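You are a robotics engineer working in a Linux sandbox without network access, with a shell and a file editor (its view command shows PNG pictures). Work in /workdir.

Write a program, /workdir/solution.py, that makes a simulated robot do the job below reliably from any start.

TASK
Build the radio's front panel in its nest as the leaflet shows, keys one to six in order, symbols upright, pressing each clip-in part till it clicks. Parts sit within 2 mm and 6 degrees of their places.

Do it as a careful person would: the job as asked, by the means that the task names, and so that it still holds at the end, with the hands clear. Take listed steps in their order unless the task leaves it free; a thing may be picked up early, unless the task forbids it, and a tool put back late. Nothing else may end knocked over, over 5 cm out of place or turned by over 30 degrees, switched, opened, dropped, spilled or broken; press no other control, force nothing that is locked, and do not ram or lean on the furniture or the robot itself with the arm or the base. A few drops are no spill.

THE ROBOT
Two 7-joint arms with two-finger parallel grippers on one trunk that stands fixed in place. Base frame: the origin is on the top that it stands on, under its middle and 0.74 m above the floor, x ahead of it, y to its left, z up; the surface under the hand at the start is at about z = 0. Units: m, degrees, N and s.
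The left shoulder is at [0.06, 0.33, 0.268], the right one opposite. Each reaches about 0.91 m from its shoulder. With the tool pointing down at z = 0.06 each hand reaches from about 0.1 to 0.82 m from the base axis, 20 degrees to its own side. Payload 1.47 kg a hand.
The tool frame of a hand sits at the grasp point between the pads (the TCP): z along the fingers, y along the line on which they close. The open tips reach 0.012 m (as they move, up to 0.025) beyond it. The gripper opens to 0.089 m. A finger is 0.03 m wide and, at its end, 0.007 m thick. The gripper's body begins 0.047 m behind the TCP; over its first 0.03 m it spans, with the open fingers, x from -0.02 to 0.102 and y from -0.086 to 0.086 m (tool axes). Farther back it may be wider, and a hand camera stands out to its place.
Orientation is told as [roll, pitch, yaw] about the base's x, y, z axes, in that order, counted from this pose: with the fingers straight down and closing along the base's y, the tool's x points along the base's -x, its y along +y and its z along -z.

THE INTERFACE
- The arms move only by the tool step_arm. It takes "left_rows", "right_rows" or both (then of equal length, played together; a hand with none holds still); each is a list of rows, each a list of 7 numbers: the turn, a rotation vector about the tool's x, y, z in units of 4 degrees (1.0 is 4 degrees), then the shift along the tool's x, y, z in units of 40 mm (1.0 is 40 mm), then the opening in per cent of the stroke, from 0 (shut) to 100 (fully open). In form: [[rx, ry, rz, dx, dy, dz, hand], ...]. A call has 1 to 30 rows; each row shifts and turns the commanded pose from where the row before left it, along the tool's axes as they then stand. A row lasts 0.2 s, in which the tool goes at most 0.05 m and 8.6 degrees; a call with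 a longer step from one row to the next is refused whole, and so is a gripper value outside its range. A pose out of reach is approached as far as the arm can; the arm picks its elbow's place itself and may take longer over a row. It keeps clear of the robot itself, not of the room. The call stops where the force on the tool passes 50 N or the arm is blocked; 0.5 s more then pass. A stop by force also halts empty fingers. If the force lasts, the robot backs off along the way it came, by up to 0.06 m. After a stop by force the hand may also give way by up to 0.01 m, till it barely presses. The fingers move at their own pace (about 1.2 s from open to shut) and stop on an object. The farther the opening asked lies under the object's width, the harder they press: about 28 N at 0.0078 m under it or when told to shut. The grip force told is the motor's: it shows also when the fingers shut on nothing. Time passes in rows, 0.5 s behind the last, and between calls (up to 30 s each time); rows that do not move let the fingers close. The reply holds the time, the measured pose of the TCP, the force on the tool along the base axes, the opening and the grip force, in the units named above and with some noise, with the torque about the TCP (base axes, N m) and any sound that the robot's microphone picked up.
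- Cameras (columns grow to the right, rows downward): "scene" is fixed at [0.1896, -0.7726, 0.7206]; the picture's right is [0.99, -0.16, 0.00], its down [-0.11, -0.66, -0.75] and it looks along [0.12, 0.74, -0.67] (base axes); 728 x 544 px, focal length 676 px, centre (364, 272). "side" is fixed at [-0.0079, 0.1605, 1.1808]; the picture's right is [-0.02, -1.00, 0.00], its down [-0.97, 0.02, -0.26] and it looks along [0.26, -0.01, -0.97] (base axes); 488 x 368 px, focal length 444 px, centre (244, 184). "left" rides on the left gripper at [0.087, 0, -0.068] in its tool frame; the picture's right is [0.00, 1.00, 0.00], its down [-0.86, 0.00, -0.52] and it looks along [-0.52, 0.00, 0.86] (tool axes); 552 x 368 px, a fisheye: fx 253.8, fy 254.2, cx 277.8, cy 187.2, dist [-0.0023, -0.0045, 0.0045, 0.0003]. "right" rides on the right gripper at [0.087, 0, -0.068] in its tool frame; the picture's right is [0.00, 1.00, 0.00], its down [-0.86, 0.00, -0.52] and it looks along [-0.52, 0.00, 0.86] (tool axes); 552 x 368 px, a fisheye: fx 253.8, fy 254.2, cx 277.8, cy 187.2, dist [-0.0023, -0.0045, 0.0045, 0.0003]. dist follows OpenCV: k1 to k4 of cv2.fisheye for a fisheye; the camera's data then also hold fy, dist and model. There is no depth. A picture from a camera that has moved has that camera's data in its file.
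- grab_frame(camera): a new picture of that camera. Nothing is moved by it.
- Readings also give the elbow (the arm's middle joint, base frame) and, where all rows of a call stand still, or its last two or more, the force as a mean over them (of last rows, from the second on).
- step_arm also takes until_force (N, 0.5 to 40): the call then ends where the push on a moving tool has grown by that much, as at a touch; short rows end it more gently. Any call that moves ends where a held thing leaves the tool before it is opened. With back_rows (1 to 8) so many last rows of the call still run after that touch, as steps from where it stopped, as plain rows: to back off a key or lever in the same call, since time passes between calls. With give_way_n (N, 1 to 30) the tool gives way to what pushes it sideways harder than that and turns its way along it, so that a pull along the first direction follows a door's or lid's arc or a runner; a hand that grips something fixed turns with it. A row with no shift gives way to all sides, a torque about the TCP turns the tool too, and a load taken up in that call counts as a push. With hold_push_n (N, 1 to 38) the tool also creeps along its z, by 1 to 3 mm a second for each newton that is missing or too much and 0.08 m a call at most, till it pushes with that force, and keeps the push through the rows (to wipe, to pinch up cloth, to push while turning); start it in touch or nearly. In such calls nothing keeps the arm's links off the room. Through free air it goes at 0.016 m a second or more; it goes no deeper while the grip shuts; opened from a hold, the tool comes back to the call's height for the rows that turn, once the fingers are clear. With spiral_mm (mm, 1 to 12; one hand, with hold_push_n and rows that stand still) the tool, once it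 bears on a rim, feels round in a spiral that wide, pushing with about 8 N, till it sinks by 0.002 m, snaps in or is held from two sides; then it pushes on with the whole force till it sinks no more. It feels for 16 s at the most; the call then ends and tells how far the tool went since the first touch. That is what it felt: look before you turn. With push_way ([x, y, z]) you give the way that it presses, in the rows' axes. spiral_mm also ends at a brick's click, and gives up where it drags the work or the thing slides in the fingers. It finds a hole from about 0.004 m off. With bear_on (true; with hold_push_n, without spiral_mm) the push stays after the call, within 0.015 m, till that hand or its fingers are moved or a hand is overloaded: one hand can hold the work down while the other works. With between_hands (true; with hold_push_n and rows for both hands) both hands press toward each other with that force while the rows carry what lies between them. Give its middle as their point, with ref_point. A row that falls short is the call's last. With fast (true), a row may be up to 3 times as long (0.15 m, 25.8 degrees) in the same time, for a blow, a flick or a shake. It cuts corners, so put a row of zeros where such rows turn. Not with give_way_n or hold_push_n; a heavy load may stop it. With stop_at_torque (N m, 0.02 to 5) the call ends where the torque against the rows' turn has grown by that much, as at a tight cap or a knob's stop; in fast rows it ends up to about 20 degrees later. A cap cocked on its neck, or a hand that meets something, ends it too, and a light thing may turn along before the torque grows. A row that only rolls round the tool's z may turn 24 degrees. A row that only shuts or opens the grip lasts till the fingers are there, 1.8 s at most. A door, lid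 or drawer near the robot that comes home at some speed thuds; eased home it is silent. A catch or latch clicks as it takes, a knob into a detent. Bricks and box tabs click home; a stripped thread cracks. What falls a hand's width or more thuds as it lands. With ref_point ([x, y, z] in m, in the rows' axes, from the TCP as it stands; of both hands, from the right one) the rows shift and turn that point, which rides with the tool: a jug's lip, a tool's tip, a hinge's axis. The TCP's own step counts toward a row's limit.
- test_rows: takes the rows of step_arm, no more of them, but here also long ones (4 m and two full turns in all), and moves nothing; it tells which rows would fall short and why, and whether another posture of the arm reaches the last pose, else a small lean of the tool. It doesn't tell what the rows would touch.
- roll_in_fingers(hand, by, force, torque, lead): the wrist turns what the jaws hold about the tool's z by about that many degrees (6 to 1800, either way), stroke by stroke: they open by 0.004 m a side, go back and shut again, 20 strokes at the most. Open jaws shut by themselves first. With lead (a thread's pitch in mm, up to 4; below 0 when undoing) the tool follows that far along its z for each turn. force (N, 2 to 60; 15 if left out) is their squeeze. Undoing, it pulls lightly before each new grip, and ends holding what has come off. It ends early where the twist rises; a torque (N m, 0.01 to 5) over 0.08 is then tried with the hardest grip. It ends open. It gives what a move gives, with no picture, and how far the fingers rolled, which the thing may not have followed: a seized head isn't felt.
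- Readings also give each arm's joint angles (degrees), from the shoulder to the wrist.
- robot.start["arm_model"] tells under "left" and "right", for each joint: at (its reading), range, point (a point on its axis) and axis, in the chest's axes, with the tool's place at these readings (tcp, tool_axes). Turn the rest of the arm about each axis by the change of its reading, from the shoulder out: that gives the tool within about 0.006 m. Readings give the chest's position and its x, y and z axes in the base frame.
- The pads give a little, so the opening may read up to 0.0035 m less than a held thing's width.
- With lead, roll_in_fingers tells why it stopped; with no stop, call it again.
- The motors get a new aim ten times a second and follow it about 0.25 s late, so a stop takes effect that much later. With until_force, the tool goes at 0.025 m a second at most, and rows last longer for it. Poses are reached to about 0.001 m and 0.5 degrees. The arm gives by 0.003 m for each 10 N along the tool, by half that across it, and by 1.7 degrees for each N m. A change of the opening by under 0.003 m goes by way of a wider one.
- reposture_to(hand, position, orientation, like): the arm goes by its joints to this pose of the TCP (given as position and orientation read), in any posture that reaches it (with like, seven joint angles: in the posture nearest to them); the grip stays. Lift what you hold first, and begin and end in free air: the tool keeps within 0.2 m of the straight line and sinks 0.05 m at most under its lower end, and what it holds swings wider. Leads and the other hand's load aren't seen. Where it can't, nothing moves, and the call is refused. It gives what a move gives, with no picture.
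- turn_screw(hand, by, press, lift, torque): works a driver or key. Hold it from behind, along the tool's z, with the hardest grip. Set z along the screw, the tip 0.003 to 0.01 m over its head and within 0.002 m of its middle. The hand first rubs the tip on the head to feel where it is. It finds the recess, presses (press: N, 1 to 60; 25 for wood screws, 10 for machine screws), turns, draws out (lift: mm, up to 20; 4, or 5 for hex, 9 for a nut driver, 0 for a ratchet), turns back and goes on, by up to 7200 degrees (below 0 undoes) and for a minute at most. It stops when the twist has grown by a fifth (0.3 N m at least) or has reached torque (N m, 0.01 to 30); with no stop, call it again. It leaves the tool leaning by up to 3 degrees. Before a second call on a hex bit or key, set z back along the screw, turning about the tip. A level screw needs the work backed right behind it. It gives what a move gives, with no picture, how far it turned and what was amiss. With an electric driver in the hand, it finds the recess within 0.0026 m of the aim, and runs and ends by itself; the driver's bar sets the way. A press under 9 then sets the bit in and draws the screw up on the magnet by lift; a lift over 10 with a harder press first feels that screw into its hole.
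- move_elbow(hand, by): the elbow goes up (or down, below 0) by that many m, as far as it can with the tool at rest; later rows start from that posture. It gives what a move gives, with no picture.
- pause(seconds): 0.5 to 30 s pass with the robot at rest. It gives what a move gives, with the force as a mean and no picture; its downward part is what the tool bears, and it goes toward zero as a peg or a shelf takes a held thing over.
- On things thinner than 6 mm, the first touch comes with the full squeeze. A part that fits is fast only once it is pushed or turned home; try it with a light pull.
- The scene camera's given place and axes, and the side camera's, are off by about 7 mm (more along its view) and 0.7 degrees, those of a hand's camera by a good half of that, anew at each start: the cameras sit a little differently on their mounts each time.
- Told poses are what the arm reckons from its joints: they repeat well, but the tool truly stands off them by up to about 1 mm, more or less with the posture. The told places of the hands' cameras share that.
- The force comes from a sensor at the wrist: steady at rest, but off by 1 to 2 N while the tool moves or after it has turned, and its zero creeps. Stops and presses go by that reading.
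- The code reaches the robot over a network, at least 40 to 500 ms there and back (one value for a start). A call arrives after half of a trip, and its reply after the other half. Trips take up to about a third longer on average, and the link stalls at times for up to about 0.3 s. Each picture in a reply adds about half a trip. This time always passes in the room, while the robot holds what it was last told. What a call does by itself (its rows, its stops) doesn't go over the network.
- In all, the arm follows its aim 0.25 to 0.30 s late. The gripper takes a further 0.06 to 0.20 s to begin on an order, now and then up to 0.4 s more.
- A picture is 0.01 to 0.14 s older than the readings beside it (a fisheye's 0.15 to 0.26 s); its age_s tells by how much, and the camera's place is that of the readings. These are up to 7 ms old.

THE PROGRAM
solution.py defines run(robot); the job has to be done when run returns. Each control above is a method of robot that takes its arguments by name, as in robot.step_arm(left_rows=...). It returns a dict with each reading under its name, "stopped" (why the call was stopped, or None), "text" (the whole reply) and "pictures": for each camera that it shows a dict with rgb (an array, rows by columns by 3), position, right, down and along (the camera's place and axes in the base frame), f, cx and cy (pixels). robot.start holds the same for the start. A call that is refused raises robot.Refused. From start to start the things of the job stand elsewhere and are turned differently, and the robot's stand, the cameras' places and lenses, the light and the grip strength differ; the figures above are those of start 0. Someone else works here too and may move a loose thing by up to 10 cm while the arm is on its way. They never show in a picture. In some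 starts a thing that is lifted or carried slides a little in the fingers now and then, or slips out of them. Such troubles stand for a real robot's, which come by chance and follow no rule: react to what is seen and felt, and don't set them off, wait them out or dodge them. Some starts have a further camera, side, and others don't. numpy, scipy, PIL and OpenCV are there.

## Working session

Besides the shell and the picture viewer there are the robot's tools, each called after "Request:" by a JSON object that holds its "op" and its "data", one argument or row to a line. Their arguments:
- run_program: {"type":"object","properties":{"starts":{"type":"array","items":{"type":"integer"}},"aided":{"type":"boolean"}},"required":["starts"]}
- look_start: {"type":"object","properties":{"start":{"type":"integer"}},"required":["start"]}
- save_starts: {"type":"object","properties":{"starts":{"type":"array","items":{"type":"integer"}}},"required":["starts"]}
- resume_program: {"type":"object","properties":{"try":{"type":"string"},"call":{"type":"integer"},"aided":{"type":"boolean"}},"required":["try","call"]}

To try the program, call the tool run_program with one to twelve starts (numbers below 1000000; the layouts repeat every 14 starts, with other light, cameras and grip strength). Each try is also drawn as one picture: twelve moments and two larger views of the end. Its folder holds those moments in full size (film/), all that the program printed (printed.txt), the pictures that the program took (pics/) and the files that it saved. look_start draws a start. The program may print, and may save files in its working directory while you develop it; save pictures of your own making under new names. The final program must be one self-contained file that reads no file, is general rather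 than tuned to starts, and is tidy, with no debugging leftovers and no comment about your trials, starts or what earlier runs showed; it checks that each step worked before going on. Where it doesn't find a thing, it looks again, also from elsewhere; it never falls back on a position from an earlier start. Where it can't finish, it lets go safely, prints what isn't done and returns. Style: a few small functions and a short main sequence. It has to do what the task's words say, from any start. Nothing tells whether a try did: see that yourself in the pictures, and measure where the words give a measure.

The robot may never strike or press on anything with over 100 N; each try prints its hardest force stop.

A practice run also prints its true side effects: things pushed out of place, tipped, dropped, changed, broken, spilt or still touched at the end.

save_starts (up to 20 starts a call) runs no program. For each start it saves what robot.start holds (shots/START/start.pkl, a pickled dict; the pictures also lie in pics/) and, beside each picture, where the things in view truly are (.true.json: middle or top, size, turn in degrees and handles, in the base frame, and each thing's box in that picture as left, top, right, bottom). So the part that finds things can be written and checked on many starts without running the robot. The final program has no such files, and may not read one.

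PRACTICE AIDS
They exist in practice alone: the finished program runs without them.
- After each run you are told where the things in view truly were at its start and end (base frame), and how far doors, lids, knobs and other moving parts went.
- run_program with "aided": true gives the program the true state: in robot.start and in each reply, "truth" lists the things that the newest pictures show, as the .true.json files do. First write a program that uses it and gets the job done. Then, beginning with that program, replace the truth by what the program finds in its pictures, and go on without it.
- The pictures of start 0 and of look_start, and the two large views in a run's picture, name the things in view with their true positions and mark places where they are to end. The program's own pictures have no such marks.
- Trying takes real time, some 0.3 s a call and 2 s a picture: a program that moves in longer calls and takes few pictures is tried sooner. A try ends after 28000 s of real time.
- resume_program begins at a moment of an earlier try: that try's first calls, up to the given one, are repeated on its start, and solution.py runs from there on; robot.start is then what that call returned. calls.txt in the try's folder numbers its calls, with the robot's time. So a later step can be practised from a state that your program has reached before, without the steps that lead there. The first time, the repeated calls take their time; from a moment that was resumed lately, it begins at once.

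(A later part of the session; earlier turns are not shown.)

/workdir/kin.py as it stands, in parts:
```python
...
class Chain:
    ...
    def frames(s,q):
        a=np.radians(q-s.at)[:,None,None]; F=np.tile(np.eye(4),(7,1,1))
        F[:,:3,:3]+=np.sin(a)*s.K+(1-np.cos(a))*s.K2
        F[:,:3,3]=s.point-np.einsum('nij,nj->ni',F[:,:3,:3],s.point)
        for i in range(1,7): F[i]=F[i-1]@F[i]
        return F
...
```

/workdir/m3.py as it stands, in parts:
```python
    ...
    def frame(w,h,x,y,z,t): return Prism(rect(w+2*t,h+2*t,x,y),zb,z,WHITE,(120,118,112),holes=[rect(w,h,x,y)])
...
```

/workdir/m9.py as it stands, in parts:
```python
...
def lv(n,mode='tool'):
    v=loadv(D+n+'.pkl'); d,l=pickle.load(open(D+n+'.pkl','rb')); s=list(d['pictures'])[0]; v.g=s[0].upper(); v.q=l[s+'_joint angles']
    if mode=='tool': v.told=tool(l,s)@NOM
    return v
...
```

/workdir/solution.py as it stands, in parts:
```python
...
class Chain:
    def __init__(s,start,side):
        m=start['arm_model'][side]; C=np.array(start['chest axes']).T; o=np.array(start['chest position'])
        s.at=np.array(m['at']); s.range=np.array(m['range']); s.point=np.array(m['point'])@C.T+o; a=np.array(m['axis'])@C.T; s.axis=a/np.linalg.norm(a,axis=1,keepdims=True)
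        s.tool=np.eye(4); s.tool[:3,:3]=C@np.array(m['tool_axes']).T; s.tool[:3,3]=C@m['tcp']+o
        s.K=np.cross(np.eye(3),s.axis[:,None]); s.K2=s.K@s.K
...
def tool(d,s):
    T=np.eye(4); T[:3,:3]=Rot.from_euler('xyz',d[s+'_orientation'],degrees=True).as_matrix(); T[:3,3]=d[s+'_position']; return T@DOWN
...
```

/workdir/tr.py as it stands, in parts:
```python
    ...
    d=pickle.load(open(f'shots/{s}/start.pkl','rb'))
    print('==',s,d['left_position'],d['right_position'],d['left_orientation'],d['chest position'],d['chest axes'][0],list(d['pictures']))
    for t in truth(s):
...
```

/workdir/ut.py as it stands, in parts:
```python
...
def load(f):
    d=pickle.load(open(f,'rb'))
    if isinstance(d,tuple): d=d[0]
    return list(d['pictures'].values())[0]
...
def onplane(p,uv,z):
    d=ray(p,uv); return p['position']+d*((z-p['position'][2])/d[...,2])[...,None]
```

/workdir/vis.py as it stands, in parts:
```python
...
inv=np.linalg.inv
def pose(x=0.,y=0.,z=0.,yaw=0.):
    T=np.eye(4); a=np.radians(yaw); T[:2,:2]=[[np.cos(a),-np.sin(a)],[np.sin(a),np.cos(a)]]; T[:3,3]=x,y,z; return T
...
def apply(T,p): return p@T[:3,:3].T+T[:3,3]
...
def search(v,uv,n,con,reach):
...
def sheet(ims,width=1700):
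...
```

Request:
{"op": "resume_program", "data": {
  "try": "010_start0",
  "call": 147,
  "aided": true
}}

```text
start 0: the program crashed; ended at 225 s after 3 calls; force stops 0; side effects: none; picture: runs/013_start0/film.png
truly, at the start (base frame, m): white light guide middle [0.39, -0.192, 0.012], turned -108.0 degrees; silver knob ring middle [0.168, 0.331, 0.004], turned -47.0 degrees; silver knob ring middle [0.135, 0.424, 0.004], turned -3.0 degrees; display middle [0.408, 0.137, 0.007], turned 68.0 degrees; number one key middle [0.149, -0.005, 0.01], turned -47.0 degrees; number two key middle [0.434, 0.045, 0.01], turned -74.0 degrees; number three key middle [0.205, -0.154, 0.01], turned -109.0 degrees; number four key middle [0.2, 0.01, 0.01], turned -120.0 degrees; number five key middle [0.291, -0.115, 0.01], turned -72.0 degrees; number six key middle [0.244, -0.078, 0.01], turned -91.0 degrees; red power key middle [0.175, -0.052, 0.01], turned -65.0 degrees; blue eject key middle [0.174, -0.232, 0.01], turned 47.0 degrees; black bezel middle [0.398, 0.531, 0.009], turned 180.0 degrees; silver slot trim middle [0.361, 0.382, 0.006], turned 56.0 degrees; black fascia knob middle [0.156, 0.078, 0.01], turned 6.0 degrees; black fascia knob middle [0.4, -0.369, 0.01], turned -71.0 degrees
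truly, at the end (base frame, m): silver knob ring middle [0.168, 0.331, 0.004], turned -47.0 degrees; silver knob ring middle [0.135, 0.424, 0.004], turned -3.0 degrees; display middle [0.303, 0.17, 0.031], turned -90.0 degrees; number one key middle [0.149, -0.005, 0.01], turned -47.0 degrees; number two key middle [0.434, 0.045, 0.01], turned -74.0 degrees; number three key middle [0.205, -0.154, 0.01], turned -109.0 degrees; number four key middle [0.241, 0.159, 0.031], turned -92.0 degrees; number five key middle [0.298, -0.042, 0.01], turned -78.0 degrees; number six key middle [0.244, -0.078, 0.01], turned -91.0 degrees; red power key middle [0.307, 0.262, 0.03], turned -90.0 degrees; blue eject key middle [0.174, -0.232, 0.01], turned 47.0 degrees; black bezel middle [0.287, 0.17, 0.037], turned -90.0 degrees; silver slot trim middle [0.34, 0.17, 0.04], turned 90.0 degrees; black fascia knob middle [0.156, 0.078, 0.01], turned 6.0 degrees; black fascia knob middle [0.4, -0.369, 0.01], turned -71.0 degrees
True []
Traceback (most recent call last):
  File "solution.py", line 105, in run
    R.go(pose(0.3,0.33,0.12,yaw)@DOWN)
    ~~~~^^^^^^^^^^^^^^^^^^^^^^^^^^^^^^
  File "solution.py", line 53, in go
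    s.d=s.r.reposture_to(hand=s.side,position=T[:3,3].tolist(),orientation=Rot.from_matrix((T@DOWN)[:3,:3]).as_euler('xyz',degrees=True).tolist(),like=[float(v) for v in q]); s.cmd=T
        ~~~~~~~~~~~~~~~~^^^^^^^^^^^^^^^^^^^^^^^^^^^^^^^^^^^^^^^^^^^^^^^^^^^^^^^^^^^^^^^^^^^^^^^^^^^^^^^^^^^^^^^^^^^^^^^^^^^^^^^^^^^^^^^^^^^^^^^^^^^^^^^^^^^^^^^^^^^^^^^^^^^^^
Refused: it found no way there; nothing moved
```

```bash
cd /workdir && ls runs/013_start0/film; python3 - <<'E'
import pickle,numpy as np
np.set_printoptions(suppress=True,precision=3,linewidth=200)
s=pickle.load(open('shots/0/start.pkl','rb'))
from vis import *
exec(open('kin.py').read())
for side in('left','right'):
    c=Chain(s,side); print(c.range.T)
    F=c.frames(np.array([0,0,0,90,0,90,0.]))
    print(np.c_[np.einsum('nij,nj->ni',F[:,:3,:3],c.axis),np.einsum('nij,nj->ni',F[:,:3,:3],c.point)+F[:,:3,3]]); print(F[6]@c.tool)
import cv2
ims=[cv2.resize(pickle.load(open(f'shots/{n}/start.pkl','rb'))['pictures'][c]['rgb'][...,::-1],(728,544)) for n,c in((1,'scene'),(1,'side'),(13,'side'))]
import glob
ims.append(cv2.resize(cv2.imread(sorted(glob.glob('runs/013_start0/film/*'))[-3]),(728,544)))
cv2.imwrite('v/a.png',sheet(ims,1500))
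E
```

```text
00_216s.png
01_216s.png
02_216s.png
03_216s.png
04_216s.png
05_216s.png
06_225s.png
07_225s.png
08_225s.png
09_225s.png
10_225s.png
11_225s.png
[[-175. -116. -175.   -3. -175.  -95. -175.]
 [ 175.  118.  175.  181.  175.  178.  175.]]
[[ 0.     0.    -1.     0.06   0.33   0.268]
 [ 0.     1.     0.     0.06   0.33   0.268]
 [ 0.    -0.    -1.     0.06   0.33   0.561]
 [ 0.     1.    -0.     0.113  0.33   0.561]
 [-1.     0.    -0.     0.455  0.33   0.639]
 [ 0.     1.     0.     0.455  0.33   0.639]
 [-0.    -0.     1.     0.531  0.33   0.542]]
[[ 1.    -0.     0.     0.531]
 [-0.    -1.     0.     0.33 ]
 [ 0.    -0.    -1.     0.392]
 [ 0.     0.     0.     1.   ]]
[[-175. -116. -175.   -3. -175.  -95. -175.]
 [ 175.  118.  175.  181.  175.  178.  175.]]
[[ 0.     0.     1.     0.06  -0.33   0.268]
 [ 0.     1.     0.     0.06  -0.33   0.268]
 [-0.    -0.     1.     0.06  -0.33   0.561]
 [ 0.     1.     0.     0.112 -0.33   0.561]
 [ 1.    -0.001  0.     0.455 -0.33   0.638]
 [ 0.     1.     0.     0.455 -0.33   0.638]
 [ 0.     0.    -1.     0.531 -0.33   0.542]]
[[ 1.    -0.     0.     0.531]
 [-0.    -1.     0.    -0.33 ]
 [ 0.    -0.    -1.     0.392]
 [ 0.     0.     0.     1.   ]]
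```

View /workdir/v/a.png

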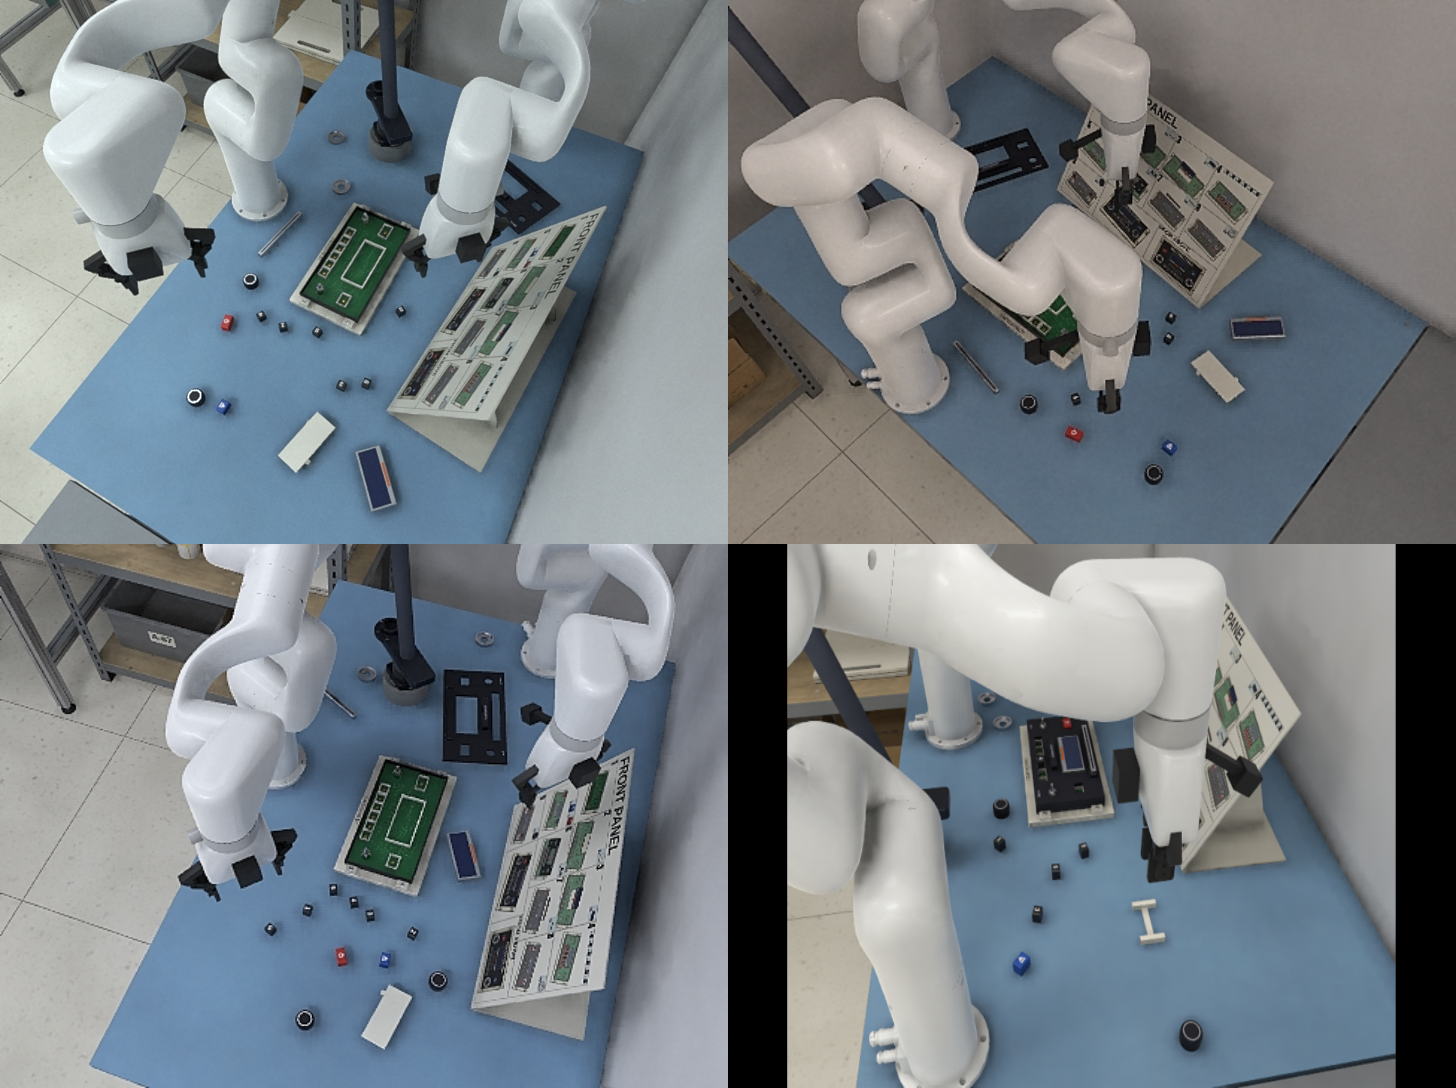

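```bash
cd /workdir && python3 - <<'E'
import pickle,numpy as np,cv2
np.set_printoptions(suppress=True,precision=3,linewidth=200)
from vis import *
from ut import onplane,proj
N=pose(0.295,-0.17,0,-45)
P=lambda n,c:pickle.load(open(f'shots/{n}/start.pkl','rb'))['pictures'][c]
p=P(1,'scene'); k=p['rgb'].shape[1]/728
print(apply(inv(N),onplane(p,np.array([[183,132]])*k,-0.74)))
p=P(13,'side'); k=p['rgb'].shape[1]/728
print(apply(inv(N),onplane(p,np.array([[106,668-544],[68,710-544]])*k,-0.74)))
ims=[]
for n in range(14):
  for c in('scene','side'):
    try:p=P(n,c)
    except KeyError: continue
    ims.append(cv2.resize(p['rgb'][...,::-1],(364,272)))
cv2.imwrite('v/a.png',sheet(ims,1830))
E
```

```text
[[-0.626 -1.201 -0.74 ]]
[[-0.675 -1.245 -0.74 ]
 [-0.47  -1.279 -0.74 ]]
```

View /workdir/v/a.png

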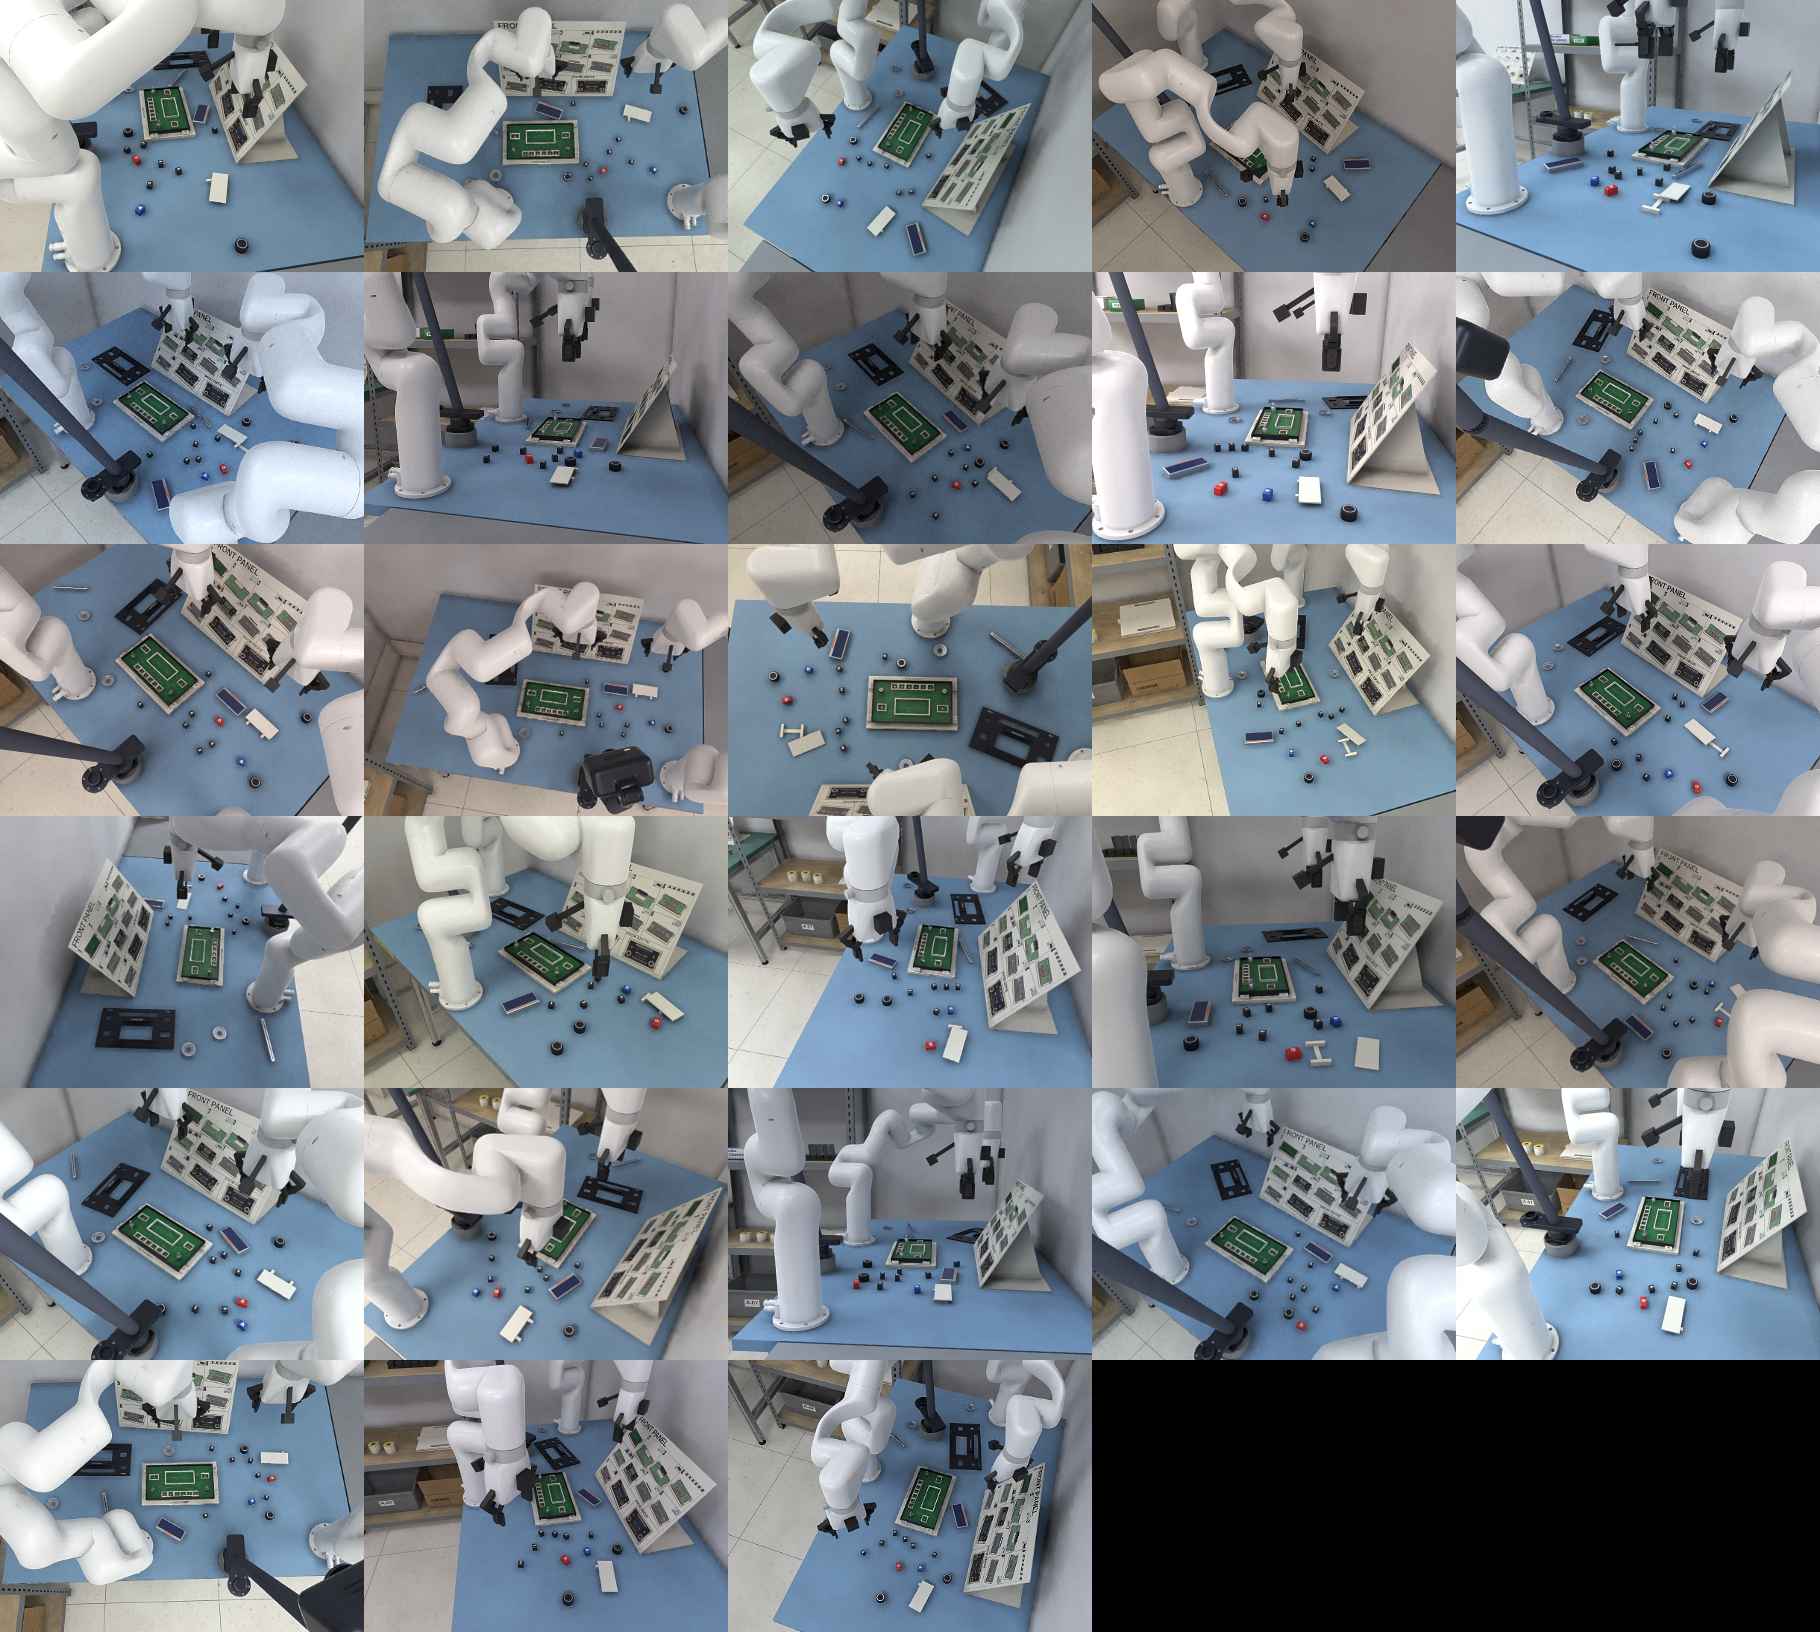

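```bash
mkdir -p /workdir/src && cd /workdir && cat > src/a_geo.py <<'E'
"""Builds the radio's front panel in its nest, part by part, in the leaflet's order.

A part's own frame has its origin in the middle of its underside, x to the right and y up as its
symbol is read.  Shapes are given in mm; poses are 4 x 4 matrices in m in the base frame.
"""
import itertools
from dataclasses import dataclass

import cv2
import numpy as np
from numpy.linalg import inv, norm
from scipy.sparse.csgraph import dijkstra
from scipy.spatial.distance import cdist
from scipy.spatial.transform import Rotation

MM = 1e-3
DOWN = np.diag([-1.0, 1.0, -1.0, 1.0])  # the tool's axes with the fingers straight down
STROKE = 0.0888


# ---------------------------------------------------------------- geometry

def twist(v):
    """The pose with the shift v[:3] and the rotation vector v[3:]."""
    T = np.eye(4)
    T[:3, :3] = cv2.Rodrigues(np.array(v[3:], float))[0]
    T[:3, 3] = v[:3]
    return T


def pose(x=0.0, y=0.0, z=0.0, yaw=0.0):
    return twist([x, y, z, 0, 0, np.radians(yaw)])


def turn(roll=0.0, pitch=0.0):
    return twist([0, 0, 0, np.radians(roll), np.radians(pitch), 0])


def apply(T, points):
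    return np.asarray(points) @ T[:3, :3].T + T[:3, 3]


def rotvec(T):
    return Rotation.from_matrix(T[..., :3, :3]).as_rotvec()


def heading(v):
    return np.degrees(np.arctan2(v[..., 1], v[..., 0]))


def wrap(angle):
    return (angle + 180) % 360 - 180


def grid(*axes):
    return np.array(list(itertools.product(*axes)), float)


def fingertip(gap):
    """How far the fingertips reach beyond the TCP at this opening."""
    return np.interp(gap, [0, 0.012, 0.025, 0.0359, 0.0489, 0.0667, STROKE],
                     [0.024, 0.025, 0.025, 0.0242, 0.0229, 0.0192, 0.0121])


def box_distance(box, points):
    """Signed distance of points from a box, given as (pose of the middle of its underside, size)."""
    T, size = box
    d = abs(apply(inv(T), points) - [0, 0, size[2] / 2]) - np.array(size) / 2
    return norm(np.maximum(d, 0), axis=-1) + np.minimum(d.max(-1), 0)


E
cat > src/d_kin.py <<'E'
# ---------------------------------------------------------------- the robot's body

# Balls that cover the left arm in the SQUARE posture: link, place from the shoulder, radius.
SQUARE = np.array([0.0, 0, 0, 90, 0, 90, 0])
ARM_BALLS = np.array([
    (1, 0, -40, 0, 52), (1, 0, -75, 0, 55), (1, 0, -80, 60, 48), (1, 0, -70, 120, 50), (1, 0, -10, 125, 50),
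    (1, 0, 0, 180, 48), (2, 0, 25, 215, 48), (2, 15, 75, 250, 46), (2, 52, 85, 293, 50), (3, 52, 30, 293, 48),
    (3, 60, -10, 300, 50), (3, 100, 0, 345, 48), (3, 150, 0, 370, 46), (4, 205, 0, 370, 44),
    (4, 255, 10, 370, 42), (4, 300, 45, 370, 34), (4, 345, 65, 370, 36), (4, 395, 55, 370, 45),
    (5, 395, 0, 370, 48), (5, 435, 0, 370, 48), (5, 471, 0, 365, 48), (5, 471, 0, 320, 42), (5, 471, 0, 280, 42)])
HAND_BALLS = [(0, 0, -120, 40), (0, 0, -90, 38), (0, 25, -70, 30), (0, -25, -70, 30), (-38, 0, -100, 27),
              (93, 0, -81, 22), (65, 0, -108, 14)]
TRUNK_BALLS = ([(0, 0, z, 52) for z in (5, 35)] + [(x, 0, 100, 36) for x in range(-85, 51, 27)]
               + [(-8 - 7.2 * i, 0, 110 + 33 * i, 28) for i in range(20)])


def hand_balls(gap):
    """Balls that cover a hand, in the tool frame."""
    y, z = gap / 2 / MM, fingertip(gap) / MM
    finger = [(x, y + 3.5, z - 4, 4) for x in (-12, -6, 0, 6, 12)]
    finger += [(x, y + 7, z - up, 8) for x in (-9, 0, 9) for up in (20, 33)]
    finger += [(0, y + 20, z - 52, 20), (0, 0.8 * y + 30, z - 72, 22)]
    return np.vstack([HAND_BALLS, finger, np.multiply(finger, [1, -1, 1, 1])]) * MM


def ball_gaps(moving, fixed):
    """For each set of moving balls, its least distance from the fixed ones."""
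    gaps = (cdist(moving[..., :3].reshape(-1, 3), fixed[:, :3]) - fixed[:, 3]).min(1)
    return (gaps.reshape(moving.shape[:2]) - moving[..., 3]).min(1)


class Chain:
    """The kinematics of one arm.  The methods take many postures (rows of joint angles) at once."""

    def __init__(self, start, side):
        model = start["arm_model"][side]
        chest, self.tool = pose(*start["chest position"]), pose(*model["tcp"])
        chest[:3, :3], self.tool[:3, :3] = np.transpose(start["chest axes"]), np.transpose(model["tool_axes"])
        self.tool = chest @ self.tool
        self.at, self.range = np.array(model["at"]), np.array(model["range"])
        self.point = apply(chest, model["point"])
        self.axis = model["axis"] @ chest[:3, :3].T / norm(model["axis"], axis=1, keepdims=True)
        self.shoulder, self.outward = self.point[0], np.sign(self.point[0, 1])
        centres = self.shoulder + ARM_BALLS[:, 1:4] * [1, self.outward, 1] * MM
        self.centres = self.carry(inv(self.frames(SQUARE))[:, ARM_BALLS[:, 0]], centres)[0]
        self.column = np.array([(*self.shoulder[:2], z, 0.052 if z else 0.065)
                                for z in np.linspace(0, self.shoulder[2], 11)])

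    @staticmethod
    def carry(frames, points):
        return (frames[..., :3, :3] @ points[..., None])[..., 0] + frames[..., :3, 3]

    def frames(self, q):
        """How each link has moved from the posture that the model was given in."""
        angles = np.radians(np.atleast_2d(q) - self.at)[..., None, None]
        K = np.cross(np.eye(3), self.axis[:, None])
        F = np.tile(np.eye(4), (len(angles), 7, 1, 1))
        F[..., :3, :3] += np.sin(angles) * K + (1 - np.cos(angles)) * (K @ K)
        F[..., :3, 3] = self.point - self.carry(F, self.point)
        for i in range(1, 7):
            F[:, i] = F[:, i - 1] @ F[:, i]
        return F

    def poses(self, q):
        return self.frames(q)[:, 6] @ self.tool

    def balls(self, q, hand):
        """Balls (x, y, z, radius) that cover the arm, followed by those of the hand."""
        F = self.frames(q)
        centres = np.hstack([self.carry(F[:, ARM_BALLS[:, 0]], self.centres),
                             self.carry(F[:, 6:] @ self.tool, hand[:, :3])])
        return np.dstack([centres, np.tile(np.r_[ARM_BALLS[:, 4] * MM, hand[:, 3]], (len(F), 1))])

    def guess(self, targets, swivel=0):
        """Postures with the elbow up that face the targets, the upper arm turned by swivel."""
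        facing, sign = heading(targets[:, :3, 3] - self.shoulder), np.sign(self.axis[0, 2])
        q = np.tile([0.0, 0, 0, 110, 0, 70, 0], (len(targets), 1))
        q[:, 0], q[:, 2] = sign * facing - swivel, swivel
        q[:, 6] = -sign * wrap(heading(targets[:, :3, 1]) + 90 - facing)
        return q

    def solve(self, targets, q):
        """The postures near q that reach the targets, and which of them do so within the joints' ranges."""
        q = np.array(np.broadcast_to(q, (len(targets), 7)))
        todo = np.arange(len(q))
        for _ in range(30):
            F = self.frames(q[todo])
            now = F[:, 6] @ self.tool
            error = np.c_[targets[todo, :3, 3] - now[:, :3, 3], 0.2 * rotvec(targets[todo] @ inv(now))]
            axes = (F[..., :3, :3] @ self.axis[..., None])[..., 0]
            Jt = np.dstack([np.cross(axes, now[:, None, :3, 3] - self.carry(F, self.point)), 0.2 * axes])
            step = np.degrees(Jt @ np.linalg.solve(Jt.swapaxes(1, 2) @ Jt + 1e-4 * np.eye(6), error[..., None]))[..., 0]
            q[todo] += step * 25 / np.maximum(abs(step).max(1, keepdims=True), 25)
            todo = todo[norm(error, axis=1) > 3e-4]
            if not len(todo):
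                break
        middle = self.range.mean(1)
        q = wrap(q - middle) + middle
        reached = (abs(q - middle) < np.ptp(self.range, axis=1) / 2 - 5).all(1)
        reached[todo] = False
        return q, reached


E
cat > exp3.py <<'E'
import pickle
np.set_printoptions(suppress=True,precision=3,linewidth=200)
def run(robot):
    C={s:Chain(robot.start,s) for s in('left','right')}
    rng=np.random.default_rng(int(abs(robot.start['left_position'][0])*1e4))
    Q={s:np.array(robot.start[s+'_joint angles']) for s in C}
    def go(s,q):
        T=C[s].poses(q)[0]
        try: d=robot.reposture_to(hand=s,position=T[:3,3].tolist(),orientation=Rotation.from_matrix((T@DOWN)[:3,:3]).as_euler('xyz',degrees=True).tolist(),like=[float(v) for v in q])
        except robot.Refused as e: log.append(('refused',s,dict(Q),q)); return False
        log.append(('went',s,dict(Q),q,d)); Q[s]=np.array(d[s+'_joint angles']); return True
    def park(s,az,r=0.25,z=0.3):
        c=C[s]; T=(pose(*c.shoulder[:2],z,az)@pose(r,yaw=180)@DOWN)[None]; return go(s,c.solve(T,c.guess(T))[0][0])
    log=[]; H=hand_balls(0.05)
    for s in C: robot.step_arm(**{s+'_rows':[[0]*6+[56.3]]})
    body=np.vstack([np.array(TRUNK_BALLS)*MM,C['left'].column,C['right'].column])
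    def trial(s,o,lo,hi,n,home):
        c=C[s]; obst=np.vstack([body,C[o].balls(Q[o],H)[0]])
        T=np.array([pose(*rng.uniform(lo,hi),rng.uniform(-180,180))@turn(pitch=rng.choice([0,0,-20,20]))@DOWN for _ in range(600)])
        q,ok=c.solve(T,c.guess(T)); B=c.balls(q,H)
        g=np.minimum(ball_gaps(B[:,13:],obst),[ball_gaps(b[None,18:],b[:9])[0] for b in B])
        for i in np.flatnonzero(ok&(g>0.05)&(g<0.065))[:n]:
            if not go(s,q[i]) and not(park(s,home,0.35,0.2) and go(s,q[i])): continue
            ob=np.vstack([obst,B[i,:9]]); D=cdist(B[i,13:,:3],ob[:,:3])-B[i,13:,3:]-ob[:,3]; D[:5,-9:]=9
            a,b=np.unravel_index(D.argmin(),D.shape); u=ob[b,:3]-B[i,13+a,:3]; u[2]=max(u[2],0); u/=norm(u)
            d=robot.test_rows(**{s+'_rows':[[0,0,0,*map(float,T[i,:3,:3].T@u*0.003/0.04),56.3]]*30})
            log.append(('test',s,dict(Q),T[i],u,d['text']))
        park(s,home,0.35,0.2)
    for az in(50,90,130,168):
        park('left',az); trial('right','left',(0.1,0.12,0.09),(0.3,0.4,0.2),7,35)
    park('left',130);park('left',80)
    trial('right','left',(0.0,-0.2,0.09),(0.25,0.15,0.3),14,20)
    trial('right','left',(0.15,-0.4,0.07),(0.35,-0.1,0.3),12,10)
    park('right',-60); park('left',20,0.25); park('left',-40)
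    trial('left','right',(0.1,-0.35,0.09),(0.3,0.2,0.25),14,-40)
    pickle.dump((robot.start['arm_model'],{k:v for k,v in robot.start.items() if k.startswith('chest')},log),open('log.pkl','wb'))
E
cat src/a_geo.py src/d_kin.py exp3.py > solution.py
```

```text
(no output)
```

Request:
{"op": "run_program", "data": {
  "starts": [0],
  "aided": true
}}

```text
start 0: the program ran to its end; ended at 254 s after 154 calls; force stops 0; side effects: none; picture: runs/014_start0/film.png
truly, at the start (base frame, m): white light guide middle [0.39, -0.192, 0.012], turned -108.0 degrees; silver knob ring middle [0.168, 0.331, 0.004], turned -47.0 degrees; silver knob ring middle [0.135, 0.424, 0.004], turned -3.0 degrees; display middle [0.408, 0.137, 0.007], turned 68.0 degrees; number one key middle [0.149, -0.005, 0.01], turned -47.0 degrees; number two key middle [0.434, 0.045, 0.01], turned -74.0 degrees; number three key middle [0.205, -0.154, 0.01], turned -109.0 degrees; number four key middle [0.2, 0.01, 0.01], turned -120.0 degrees; number five key middle [0.291, -0.115, 0.01], turned -72.0 degrees; number six key middle [0.244, -0.078, 0.01], turned -91.0 degrees; red power key middle [0.175, -0.052, 0.01], turned -65.0 degrees; blue eject key middle [0.174, -0.232, 0.01], turned 47.0 degrees; black bezel middle [0.398, 0.531, 0.009], turned 180.0 degrees; silver slot trim middle [0.361, 0.382, 0.006], turned 56.0 degrees; black fascia knob middle [0.156, 0.078, 0.01], turned 6.0 degrees; black fascia knob middle [0.4, -0.369, 0.01], turned -71.0 degrees
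truly, at the end (base frame, m): white light guide middle [0.39, -0.192, 0.012], turned -108.0 degrees; silver knob ring middle [0.168, 0.331, 0.004], turned -47.0 degrees; silver knob ring middle [0.135, 0.424, 0.004], turned -3.0 degrees; display middle [0.408, 0.137, 0.007], turned 68.0 degrees; number one key middle [0.149, -0.005, 0.01], turned -47.0 degrees; number two key middle [0.434, 0.045, 0.01], turned -74.0 degrees; number three key middle [0.205, -0.154, 0.01], turned -109.0 degrees; number four key middle [0.2, 0.01, 0.01], turned -120.0 degrees; number five key middle [0.291, -0.115, 0.01], turned -72.0 degrees; number six key middle [0.244, -0.078, 0.01], turned -91.0 degrees; red power key middle [0.175, -0.052, 0.01], turned -65.0 degrees; blue eject key middle [0.174, -0.232, 0.01], turned 47.0 degrees; black bezel middle [0.398, 0.531, 0.009], turned 180.0 degrees; silver slot trim middle [0.361, 0.382, 0.006], turned 56.0 degrees; black fascia knob middle [0.156, 0.078, 0.01], turned 6.0 degrees; black fascia knob middle [0.4, -0.369, 0.01], turned -71.0 degrees
```

```bash
cd /workdir && cat > an3.py <<'E'
exec(open('src/a_geo.py').read()+open('src/d_kin.py').read())
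import pickle,re
np.set_printoptions(suppress=True,precision=0,linewidth=200)
am,ch,log=pickle.load(open('runs/014_start0/log.pkl','rb')); st=dict(ch,arm_model=am)
C={s:Chain(st,s) for s in('left','right')}; H=hand_balls(0.05)
TR=np.array(TRUNK_BALLS)*MM
def near(s,Q,q):
    o='left' if s=='right' else 'right'; B=C[s].balls(q,H)[0]; out=[]
    for name,ob,k in(('trunk',TR,0),('ocol',C[o].column,0),('col',C[s].column,13),('other',C[o].balls(Q[o],H)[0],0),('self',B[:6],15)):
        D=cdist(B[k:,:3],ob[:,:3])-B[k:,3:]-ob[:,3]; a,b=np.unravel_index(D.argmin(),D.shape); out.append((round(D.min()*1000),name,int(a+k),int(b)))
    return sorted(out)[:2]
t=0
for e in log:
    s,Q=e[1:3]; c=C[s]
    if e[0]=='test':
        m=re.search(r'\(row (\d+): ([^;]*)',e[5]); n=int(m[1]) if m else 30; q=Q[s]
        for i in range(n): q=c.solve((pose(*e[4]*0.003*(i+1))@e[3])[None],q)[0][0]
        print('  test',s,n,near(s,Q,q),m and m[2])
    else:
        P=np.linspace(Q[s],e[3],30); X=c.poses(P)[:,:3,3]; dev=norm(X-np.linspace(X[0],X[-1],30),axis=1).max()
        w=min(near(s,Q,q)[0] for q in P); big=abs(e[3]-Q[s]).max()
        dt=e[4]['t']-t if e[0]=='went' else 0
        if e[0]=='refused' or w[0]<30 or abs(np.array(e[4][s+'_joint angles'])-e[3]).max()>3: print(e[0],s,'path',w,'end',near(s,Q,e[3])[0],'dev',round(dev,2),'sink',round(min(X[0,2],X[-1,2])-X[:,2].min(),3),e[3]-Q[s],round(dt,1), np.array(e[4][s+'_joint angles'])-e[3] if dt else '')
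        if dt: t=e[4]['t']
E
python3 an3.py
```

```text
  test right 20 [(4, 'other', 22, 1), (25, 'ocol', 28, 7)] the arm would meet the other arm
  test right 30 [(-36, 'other', 22, 1), (-5, 'ocol', 30, 4)] None
  test right 21 [(-2, 'other', 27, 1), (28, 'ocol', 27, 10)] the arm would meet the other arm
went right path (18, 'other', 22, 1) end (52, 'other', 20, 3) dev 0.05 sink 0.0 [ -3. -48.  -0.  89.  -9. -43.   1.] 2.9 [-0. -0.  0.  0. -1.  0.  1.]
  test right 13 [(13, 'other', 20, 3), (66, 'ocol', 55, 6)] the arm would meet the other arm
  test right 17 [(3, 'other', 27, 1), (80, 'ocol', 27, 10)] the arm would meet the other arm
  test right 30 [(-33, 'other', 26, 1), (20, 'ocol', 55, 8)] None
  test right 21 [(2, 'other', 28, 1), (65, 'ocol', 28, 9)] the arm would meet the other arm
went right path (50, 'other', 28, 2) end (50, 'other', 28, 2) dev 0.03 sink 0.0 [ 32.  32.  -1. -24.  19. -23. -49.] 2.0 [-3. -0.  3. -0. -1. -0.  1.]
  test right 30 [(-40, 'other', 28, 2), (51, 'ocol', 28, 10)] None
went right path (25, 'other', 28, 2) end (51, 'other', 20, 3) dev 0.01 sink 0.0 [  5.  14.  -3. -15. -19.  16. -87.] 2.7 [-3. -0.  3.  0. -2. -0.  1.]
  test right 19 [(-6, 'other', 20, 3), (80, 'ocol', 42, 6)] the arm would meet the other arm
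went right path (48, 'other', 20, 3) end (57, 'other', 21, 3) dev 0.0 sink 0.0 [  5. -15.  -3.  13.   2.   2. -21.] 1.5 [-3. -0.  4.  0. -1. -0.  1.]
  test right 19 [(0, 'other', 21, 3), (79, 'ocol', 42, 8)] the arm would meet the other arm
went right path (10, 'other', 28, 2) end (65, 'other', 55, 1) dev 0.02 sink 0.0 [ -1.  37.  -5. -61.  13.  41. 189.] 4.8 [ 1. -0. -1.  0.  1.  0. -1.]
  test right 30 [(-25, 'other', 55, 1), (49, 'ocol', 54, 9)] None
  test right 18 [(8, 'other', 22, 3), (81, 'ocol', 55, 9)] the arm would meet the other arm
went right path (23, 'other', 20, 3) end (56, 'other', 20, 3) dev 0.03 sink 0.0 [  8. -13.   2.  47.   7. -72. 143.] 3.9 [ 1. -0. -1. -0.  1.  0. -1.]
  test right 18 [(2, 'other', 20, 3), (49, 'ocol', 41, 5)] the arm would meet the other arm
went right path (24, 'other', 20, 3) end (56, 'other', 19, 3) dev 0.02 sink 0.0 [ -9.  20.  -0. -40. -14.  39. -52.] 2.1 [-0.  0.  0. -0. -0.  0.  0.]
  test right 30 [(-28, 'other', 19, 3), (47, 'ocol', 27, 8)] None
went left path (92, 'trunk', 8, 20) end (165, 'trunk', 8, 19) dev 0.02 sink 0.0 [-40.  -0.  -0.   0.   0.  -0.  -0.] 1.8 [ 4. -0. -3.  0. -2. -0.  2.]
  test right 30 [(-28, 'other', 19, 6), (55, 'ocol', 28, 9)] None
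  test right 13 [(25, 'other', 20, 10), (157, 'ocol', 42, 10)] the arm would meet the other arm
  test right 30 [(-29, 'other', 19, 6), (77, 'ocol', 27, 10)] None
  test right 7 [(36, 'other', 19, 6), (145, 'ocol', 27, 10)] the arm would meet the other arm
  test right 30 [(-23, 'other', 19, 6), (83, 'ocol', 27, 9)] None
went right path (61, 'other', 19, 6) end (61, 'other', 19, 6) dev 0.0 sink 0.0 [  -2.    0.    1.   -6.   -1.    6. -243.] 5.8 [-4. -0.  4.  0. -2. -0.  1.]
  test right 10 [(34, 'other', 19, 6), (139, 'ocol', 28, 9)] the arm would meet the other arm
  test right 30 [(-33, 'other', 20, 6), (54, 'ocol', 28, 9)] None
went right path (40, 'other', 20, 7) end (63, 'ocol', 42, 6) dev 0.06 sink 0.0 [  45.   37.   -1.  -20.  -28.  -29. -112.] 3.2 [-3.  0.  3. -0. -2.  1.  1.]
  test right 17 [(12, 'ocol', 42, 6), (46, 'other', 20, 4)] the arm would meet the robot's body
went right path (50, 'other', 20, 7) end (51, 'other', 20, 7) dev 0.01 sink 0.0 [ 6. -9. -2.  2. 30. 18. 11.] 1.7 [-8. -0.  8.  0. -1. -0.  1.]
  test right 30 [(-39, 'other', 20, 7), (71, 'ocol', 42, 9)] None
  test right 30 [(-17, 'trunk', 28, 7), (135, 'ocol', 30, 3)] None
  test right 30 [(-18, 'other', 18, 7), (35, 'ocol', 28, 10)] the arm would meet the other arm
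  test right 30 [(-21, 'trunk', 41, 7), (134, 'self', 15, 4)] None
went right path (51, 'trunk', 41, 7) end (63, 'trunk', 28, 10) dev 0.02 sink 0.0 [   4.   -2.   10.   -7.  -62.    9. -180.] 4.6 [-8.  0.  8.  0. -1. -0.  0.]
  test right 30 [(-24, 'trunk', 28, 11), (156, 'ocol', 42, 7)] None
went right path (19, 'other', 20, 7) end (60, 'other', 20, 7) dev 0.01 sink 0.0 [-13.  14. -12. -14.  28.   4. -68.] 2.4 [-3.  0.  3. -0. -1.  0.  1.]
  test right 30 [(-30, 'other', 20, 7), (113, 'ocol', 42, 8)] None
went left path (165, 'trunk', 8, 19) end (165, 'trunk', 8, 19) dev 0.01 sink 0.0 [36. -0.  2.  0.  1. -0. -1.] 1.6 [ 4. -0. -2.  0. -2. -0.  2.]
  test right 30 [(-35, 'col', 27, 9), (-17, 'self', 27, 0)] None
  test right 30 [(3, 'trunk', 28, 10), (94, 'other', 20, 6)] None
  test right 28 [(-10, 'trunk', 42, 12), (111, 'self', 18, 1)] the arm would meet the robot's body
went right path (23, 'trunk', 28, 12) end (51, 'col', 28, 9) dev 0.0 sink 0.0 [  5. -20.  -1.   8.   4.  31. 321.] 7.3 [-4. -0.  4. -0.  4.  0. -3.]
  test right 30 [(-39, 'col', 28, 9), (-5, 'self', 28, 0)] None
went right path (51, 'col', 28, 9) end (55, 'trunk', 20, 17) dev 0.01 sink 0.0 [  5.  30.   3. -28. -18.   8. -22.] 1.7 [-3.  0.  3. -0.  1. -0. -1.]
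  test right 26 [(-22, 'trunk', 20, 18), (82, 'other', 20, 9)] the arm would meet the robot's body
  test right 30 [(-24, 'col', 42, 7), (14, 'self', 23, 0)] None
went right path (52, 'trunk', 20, 19) end (52, 'trunk', 20, 19) dev 0.01 sink 0.0 [ 22.  17.  10. -29. -13.  14.  22.] 1.6 [-4. -0.  3. -0.  2. -0. -2.]
  test right 26 [(-25, 'trunk', 20, 20), (101, 'other', 20, 9)] the arm would meet the robot's body
went right path (47, 'trunk', 27, 14) end (60, 'trunk', 41, 7) dev 0.02 sink 0.0 [-11.  38. -12.  -6.  12. -34.  70.] 2.6 [-4. -0.  4.  0.  0. -0. -0.]
  test right 30 [(-12, 'trunk', 32, 7), (115, 'other', 20, 6)] None
  test right 30 [(-38, 'trunk', 28, 11), (91, 'other', 20, 6)] None
  test right 30 [(-37, 'other', 20, 5), (12, 'ocol', 28, 9)] None
  test right 30 [(1, 'trunk', 55, 11), (105, 'self', 18, 1)] None
went right path (53, 'other', 20, 10) end (53, 'other', 20, 10) dev 0.01 sink 0.0 [  2.  36.  -3. -44.  -6.  38.  91.] 2.9 [-4. -0.  3. -0.  0. -0. -0.]
  test right 8 [(29, 'other', 20, 10), (122, 'trunk', 30, 7)] the arm would meet the other arm
went right path (54, 'other', 20, 10) end (55, 'trunk', 34, 7) dev 0.02 sink 0.0 [ 11. -16. -12.  31.  25. -46.  21.] 2.0 [-4.  0.  4. -0.  3.  0. -2.]
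  test right 30 [(5, 'trunk', 42, 11), (106, 'col', 16, 10)] None
  test right 30 [(-23, 'trunk', 54, 7), (110, 'other', 20, 5)] None
  test right 23 [(-2, 'self', 54, 0), (7, 'col', 54, 10)] the arm would meet the robot's body
went right path (61, 'col', 41, 10) end (61, 'col', 41, 10) dev 0.01 sink 0.0 [ 43.   3.   1.  -7.   0.   4. 114.] 3.3 [-3.  0.  2. -0.  1.  0. -2.]
  test right 21 [(8, 'col', 41, 10), (18, 'self', 35, 0)] the arm would meet the robot's body
  test right 30 [(-30, 'col', 42, 10), (-13, 'self', 42, 0)] None
went right path (59, 'col', 42, 10) end (60, 'col', 42, 10) dev 0.0 sink 0.0 [ 14.  -7. -12.  -3.   8.   3.  -9.] 1.3 [-3. -0.  2. -0.  2.  0. -2.]
  test right 20 [(3, 'col', 41, 10), (9, 'self', 41, 0)] the arm would meet the robot's body
  test right 16 [(6, 'col', 28, 10), (25, 'self', 28, 0)] the arm would meet the robot's body
  test right 25 [(1, 'col', 18, 10), (9, 'self', 18, 0)] the arm would meet the robot's body
  test right 30 [(-17, 'self', 28, 1), (16, 'col', 28, 10)] None
  test right 18 [(1, 'col', 28, 9), (30, 'self', 28, 0)] the arm would meet the robot's body
  test right 17 [(10, 'col', 28, 10), (26, 'self', 42, 1)] the arm would meet the robot's body
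  test right 24 [(1, 'col', 54, 10), (6, 'self', 54, 0)] the arm would meet the robot's body
  test right 30 [(-31, 'col', 27, 9), (-18, 'self', 27, 0)] None
  test right 17 [(8, 'col', 42, 10), (17, 'self', 42, 0)] the arm would meet the robot's body
went left path (51, 'other', 28, 1) end (51, 'other', 28, 1) dev 0.05 sink 0.0 [ 30.  54.  -0. -20.  13. -52. -29.] 2.3 [-7.  0.  7.  0. -1. -0.  1.]
  test left 18 [(-2, 'other', 28, 1), (74, 'ocol', 28, 10)] the arm would meet the other arm
went left path (36, 'other', 28, 1) end (62, 'other', 20, 3) dev 0.02 sink 0.0 [  7.   2.  -4.   1. -23.  34.   5.] 1.8 [-4. -0.  4.  0. -1. -0.  0.]
  test left 23 [(-7, 'other', 20, 3), (63, 'trunk', 41, 7)] the arm would meet the other arm
  test left 30 [(-33, 'other', 42, 1), (44, 'ocol', 42, 10)] None
  test left 30 [(-38, 'other', 22, 1), (3, 'ocol', 28, 7)] None
went left path (-37, 'other', 28, 1) end (63, 'trunk', 54, 7) dev 0.09 sink 0.0 [  4. -89.  12.  92. -14.  -9. -45.] 2.9 [ 0.  0. -0.  0. -1.  0.  1.]
  test left 30 [(-9, 'trunk', 47, 7), (108, 'self', 18, 1)] None
  test left 30 [(-25, 'other', 21, 2), (40, 'ocol', 55, 7)] None
went left path (32, 'other', 28, 1) end (59, 'trunk', 41, 7) dev 0.01 sink 0.0 [  9. -19.  -1.  29.  18.   7. 151.] 4.0 [ 4.  0. -4. -0.  0.  0. -0.]
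  test left 30 [(-24, 'trunk', 36, 7), (125, 'other', 20, 3)] None
went left path (17, 'trunk', 41, 7) end (53, 'trunk', 28, 7) dev 0.02 sink 0.0 [ -9. -45.   4.  32.  -0.  13. -62.] 2.3 [-0. -0.  1.  0.  0. -0. -0.]
  test left 30 [(-3, 'trunk', 47, 7), (122, 'self', 15, 4)] None
  test left 22 [(-4, 'other', 28, 3), (89, 'ocol', 54, 10)] the arm would meet the other arm
went left path (23, 'other', 28, 3) end (60, 'trunk', 41, 7) dev 0.03 sink 0.0 [  9. -57.  13.  75. -33. -37. 213.] 5.2 [-2. -0.  2.  0.  2. -0. -2.]
  test left 30 [(-8, 'trunk', 30, 7), (114, 'self', 18, 1)] None
went left path (31, 'trunk', 34, 7) end (51, 'other', 20, 2) dev 0.03 sink 0.0 [   4.   56.  -15.  -52.   24.   21. -240.] 5.8 [-4.  0.  4. -0. -1.  0.  1.]
  test left 17 [(2, 'other', 20, 2), (82, 'trunk', 34, 7)] the arm would meet the other arm
  test left 30 [(20, 'trunk', 27, 13), (122, 'other', 20, 10)] None
  test left 17 [(13, 'col', 42, 9), (19, 'self', 42, 0)] the arm would meet the robot's body
went left path (64, 'col', 42, 9) end (64, 'other', 21, 3) dev 0.06 sink 0.0 [ 29.  63.  13. -49.  -9.   1. 104.] 3.1 [-5.  0.  5. -0. -0.  0.  0.]
  test left 30 [(-22, 'other', 21, 3), (54, 'ocol', 28, 9)] None
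```

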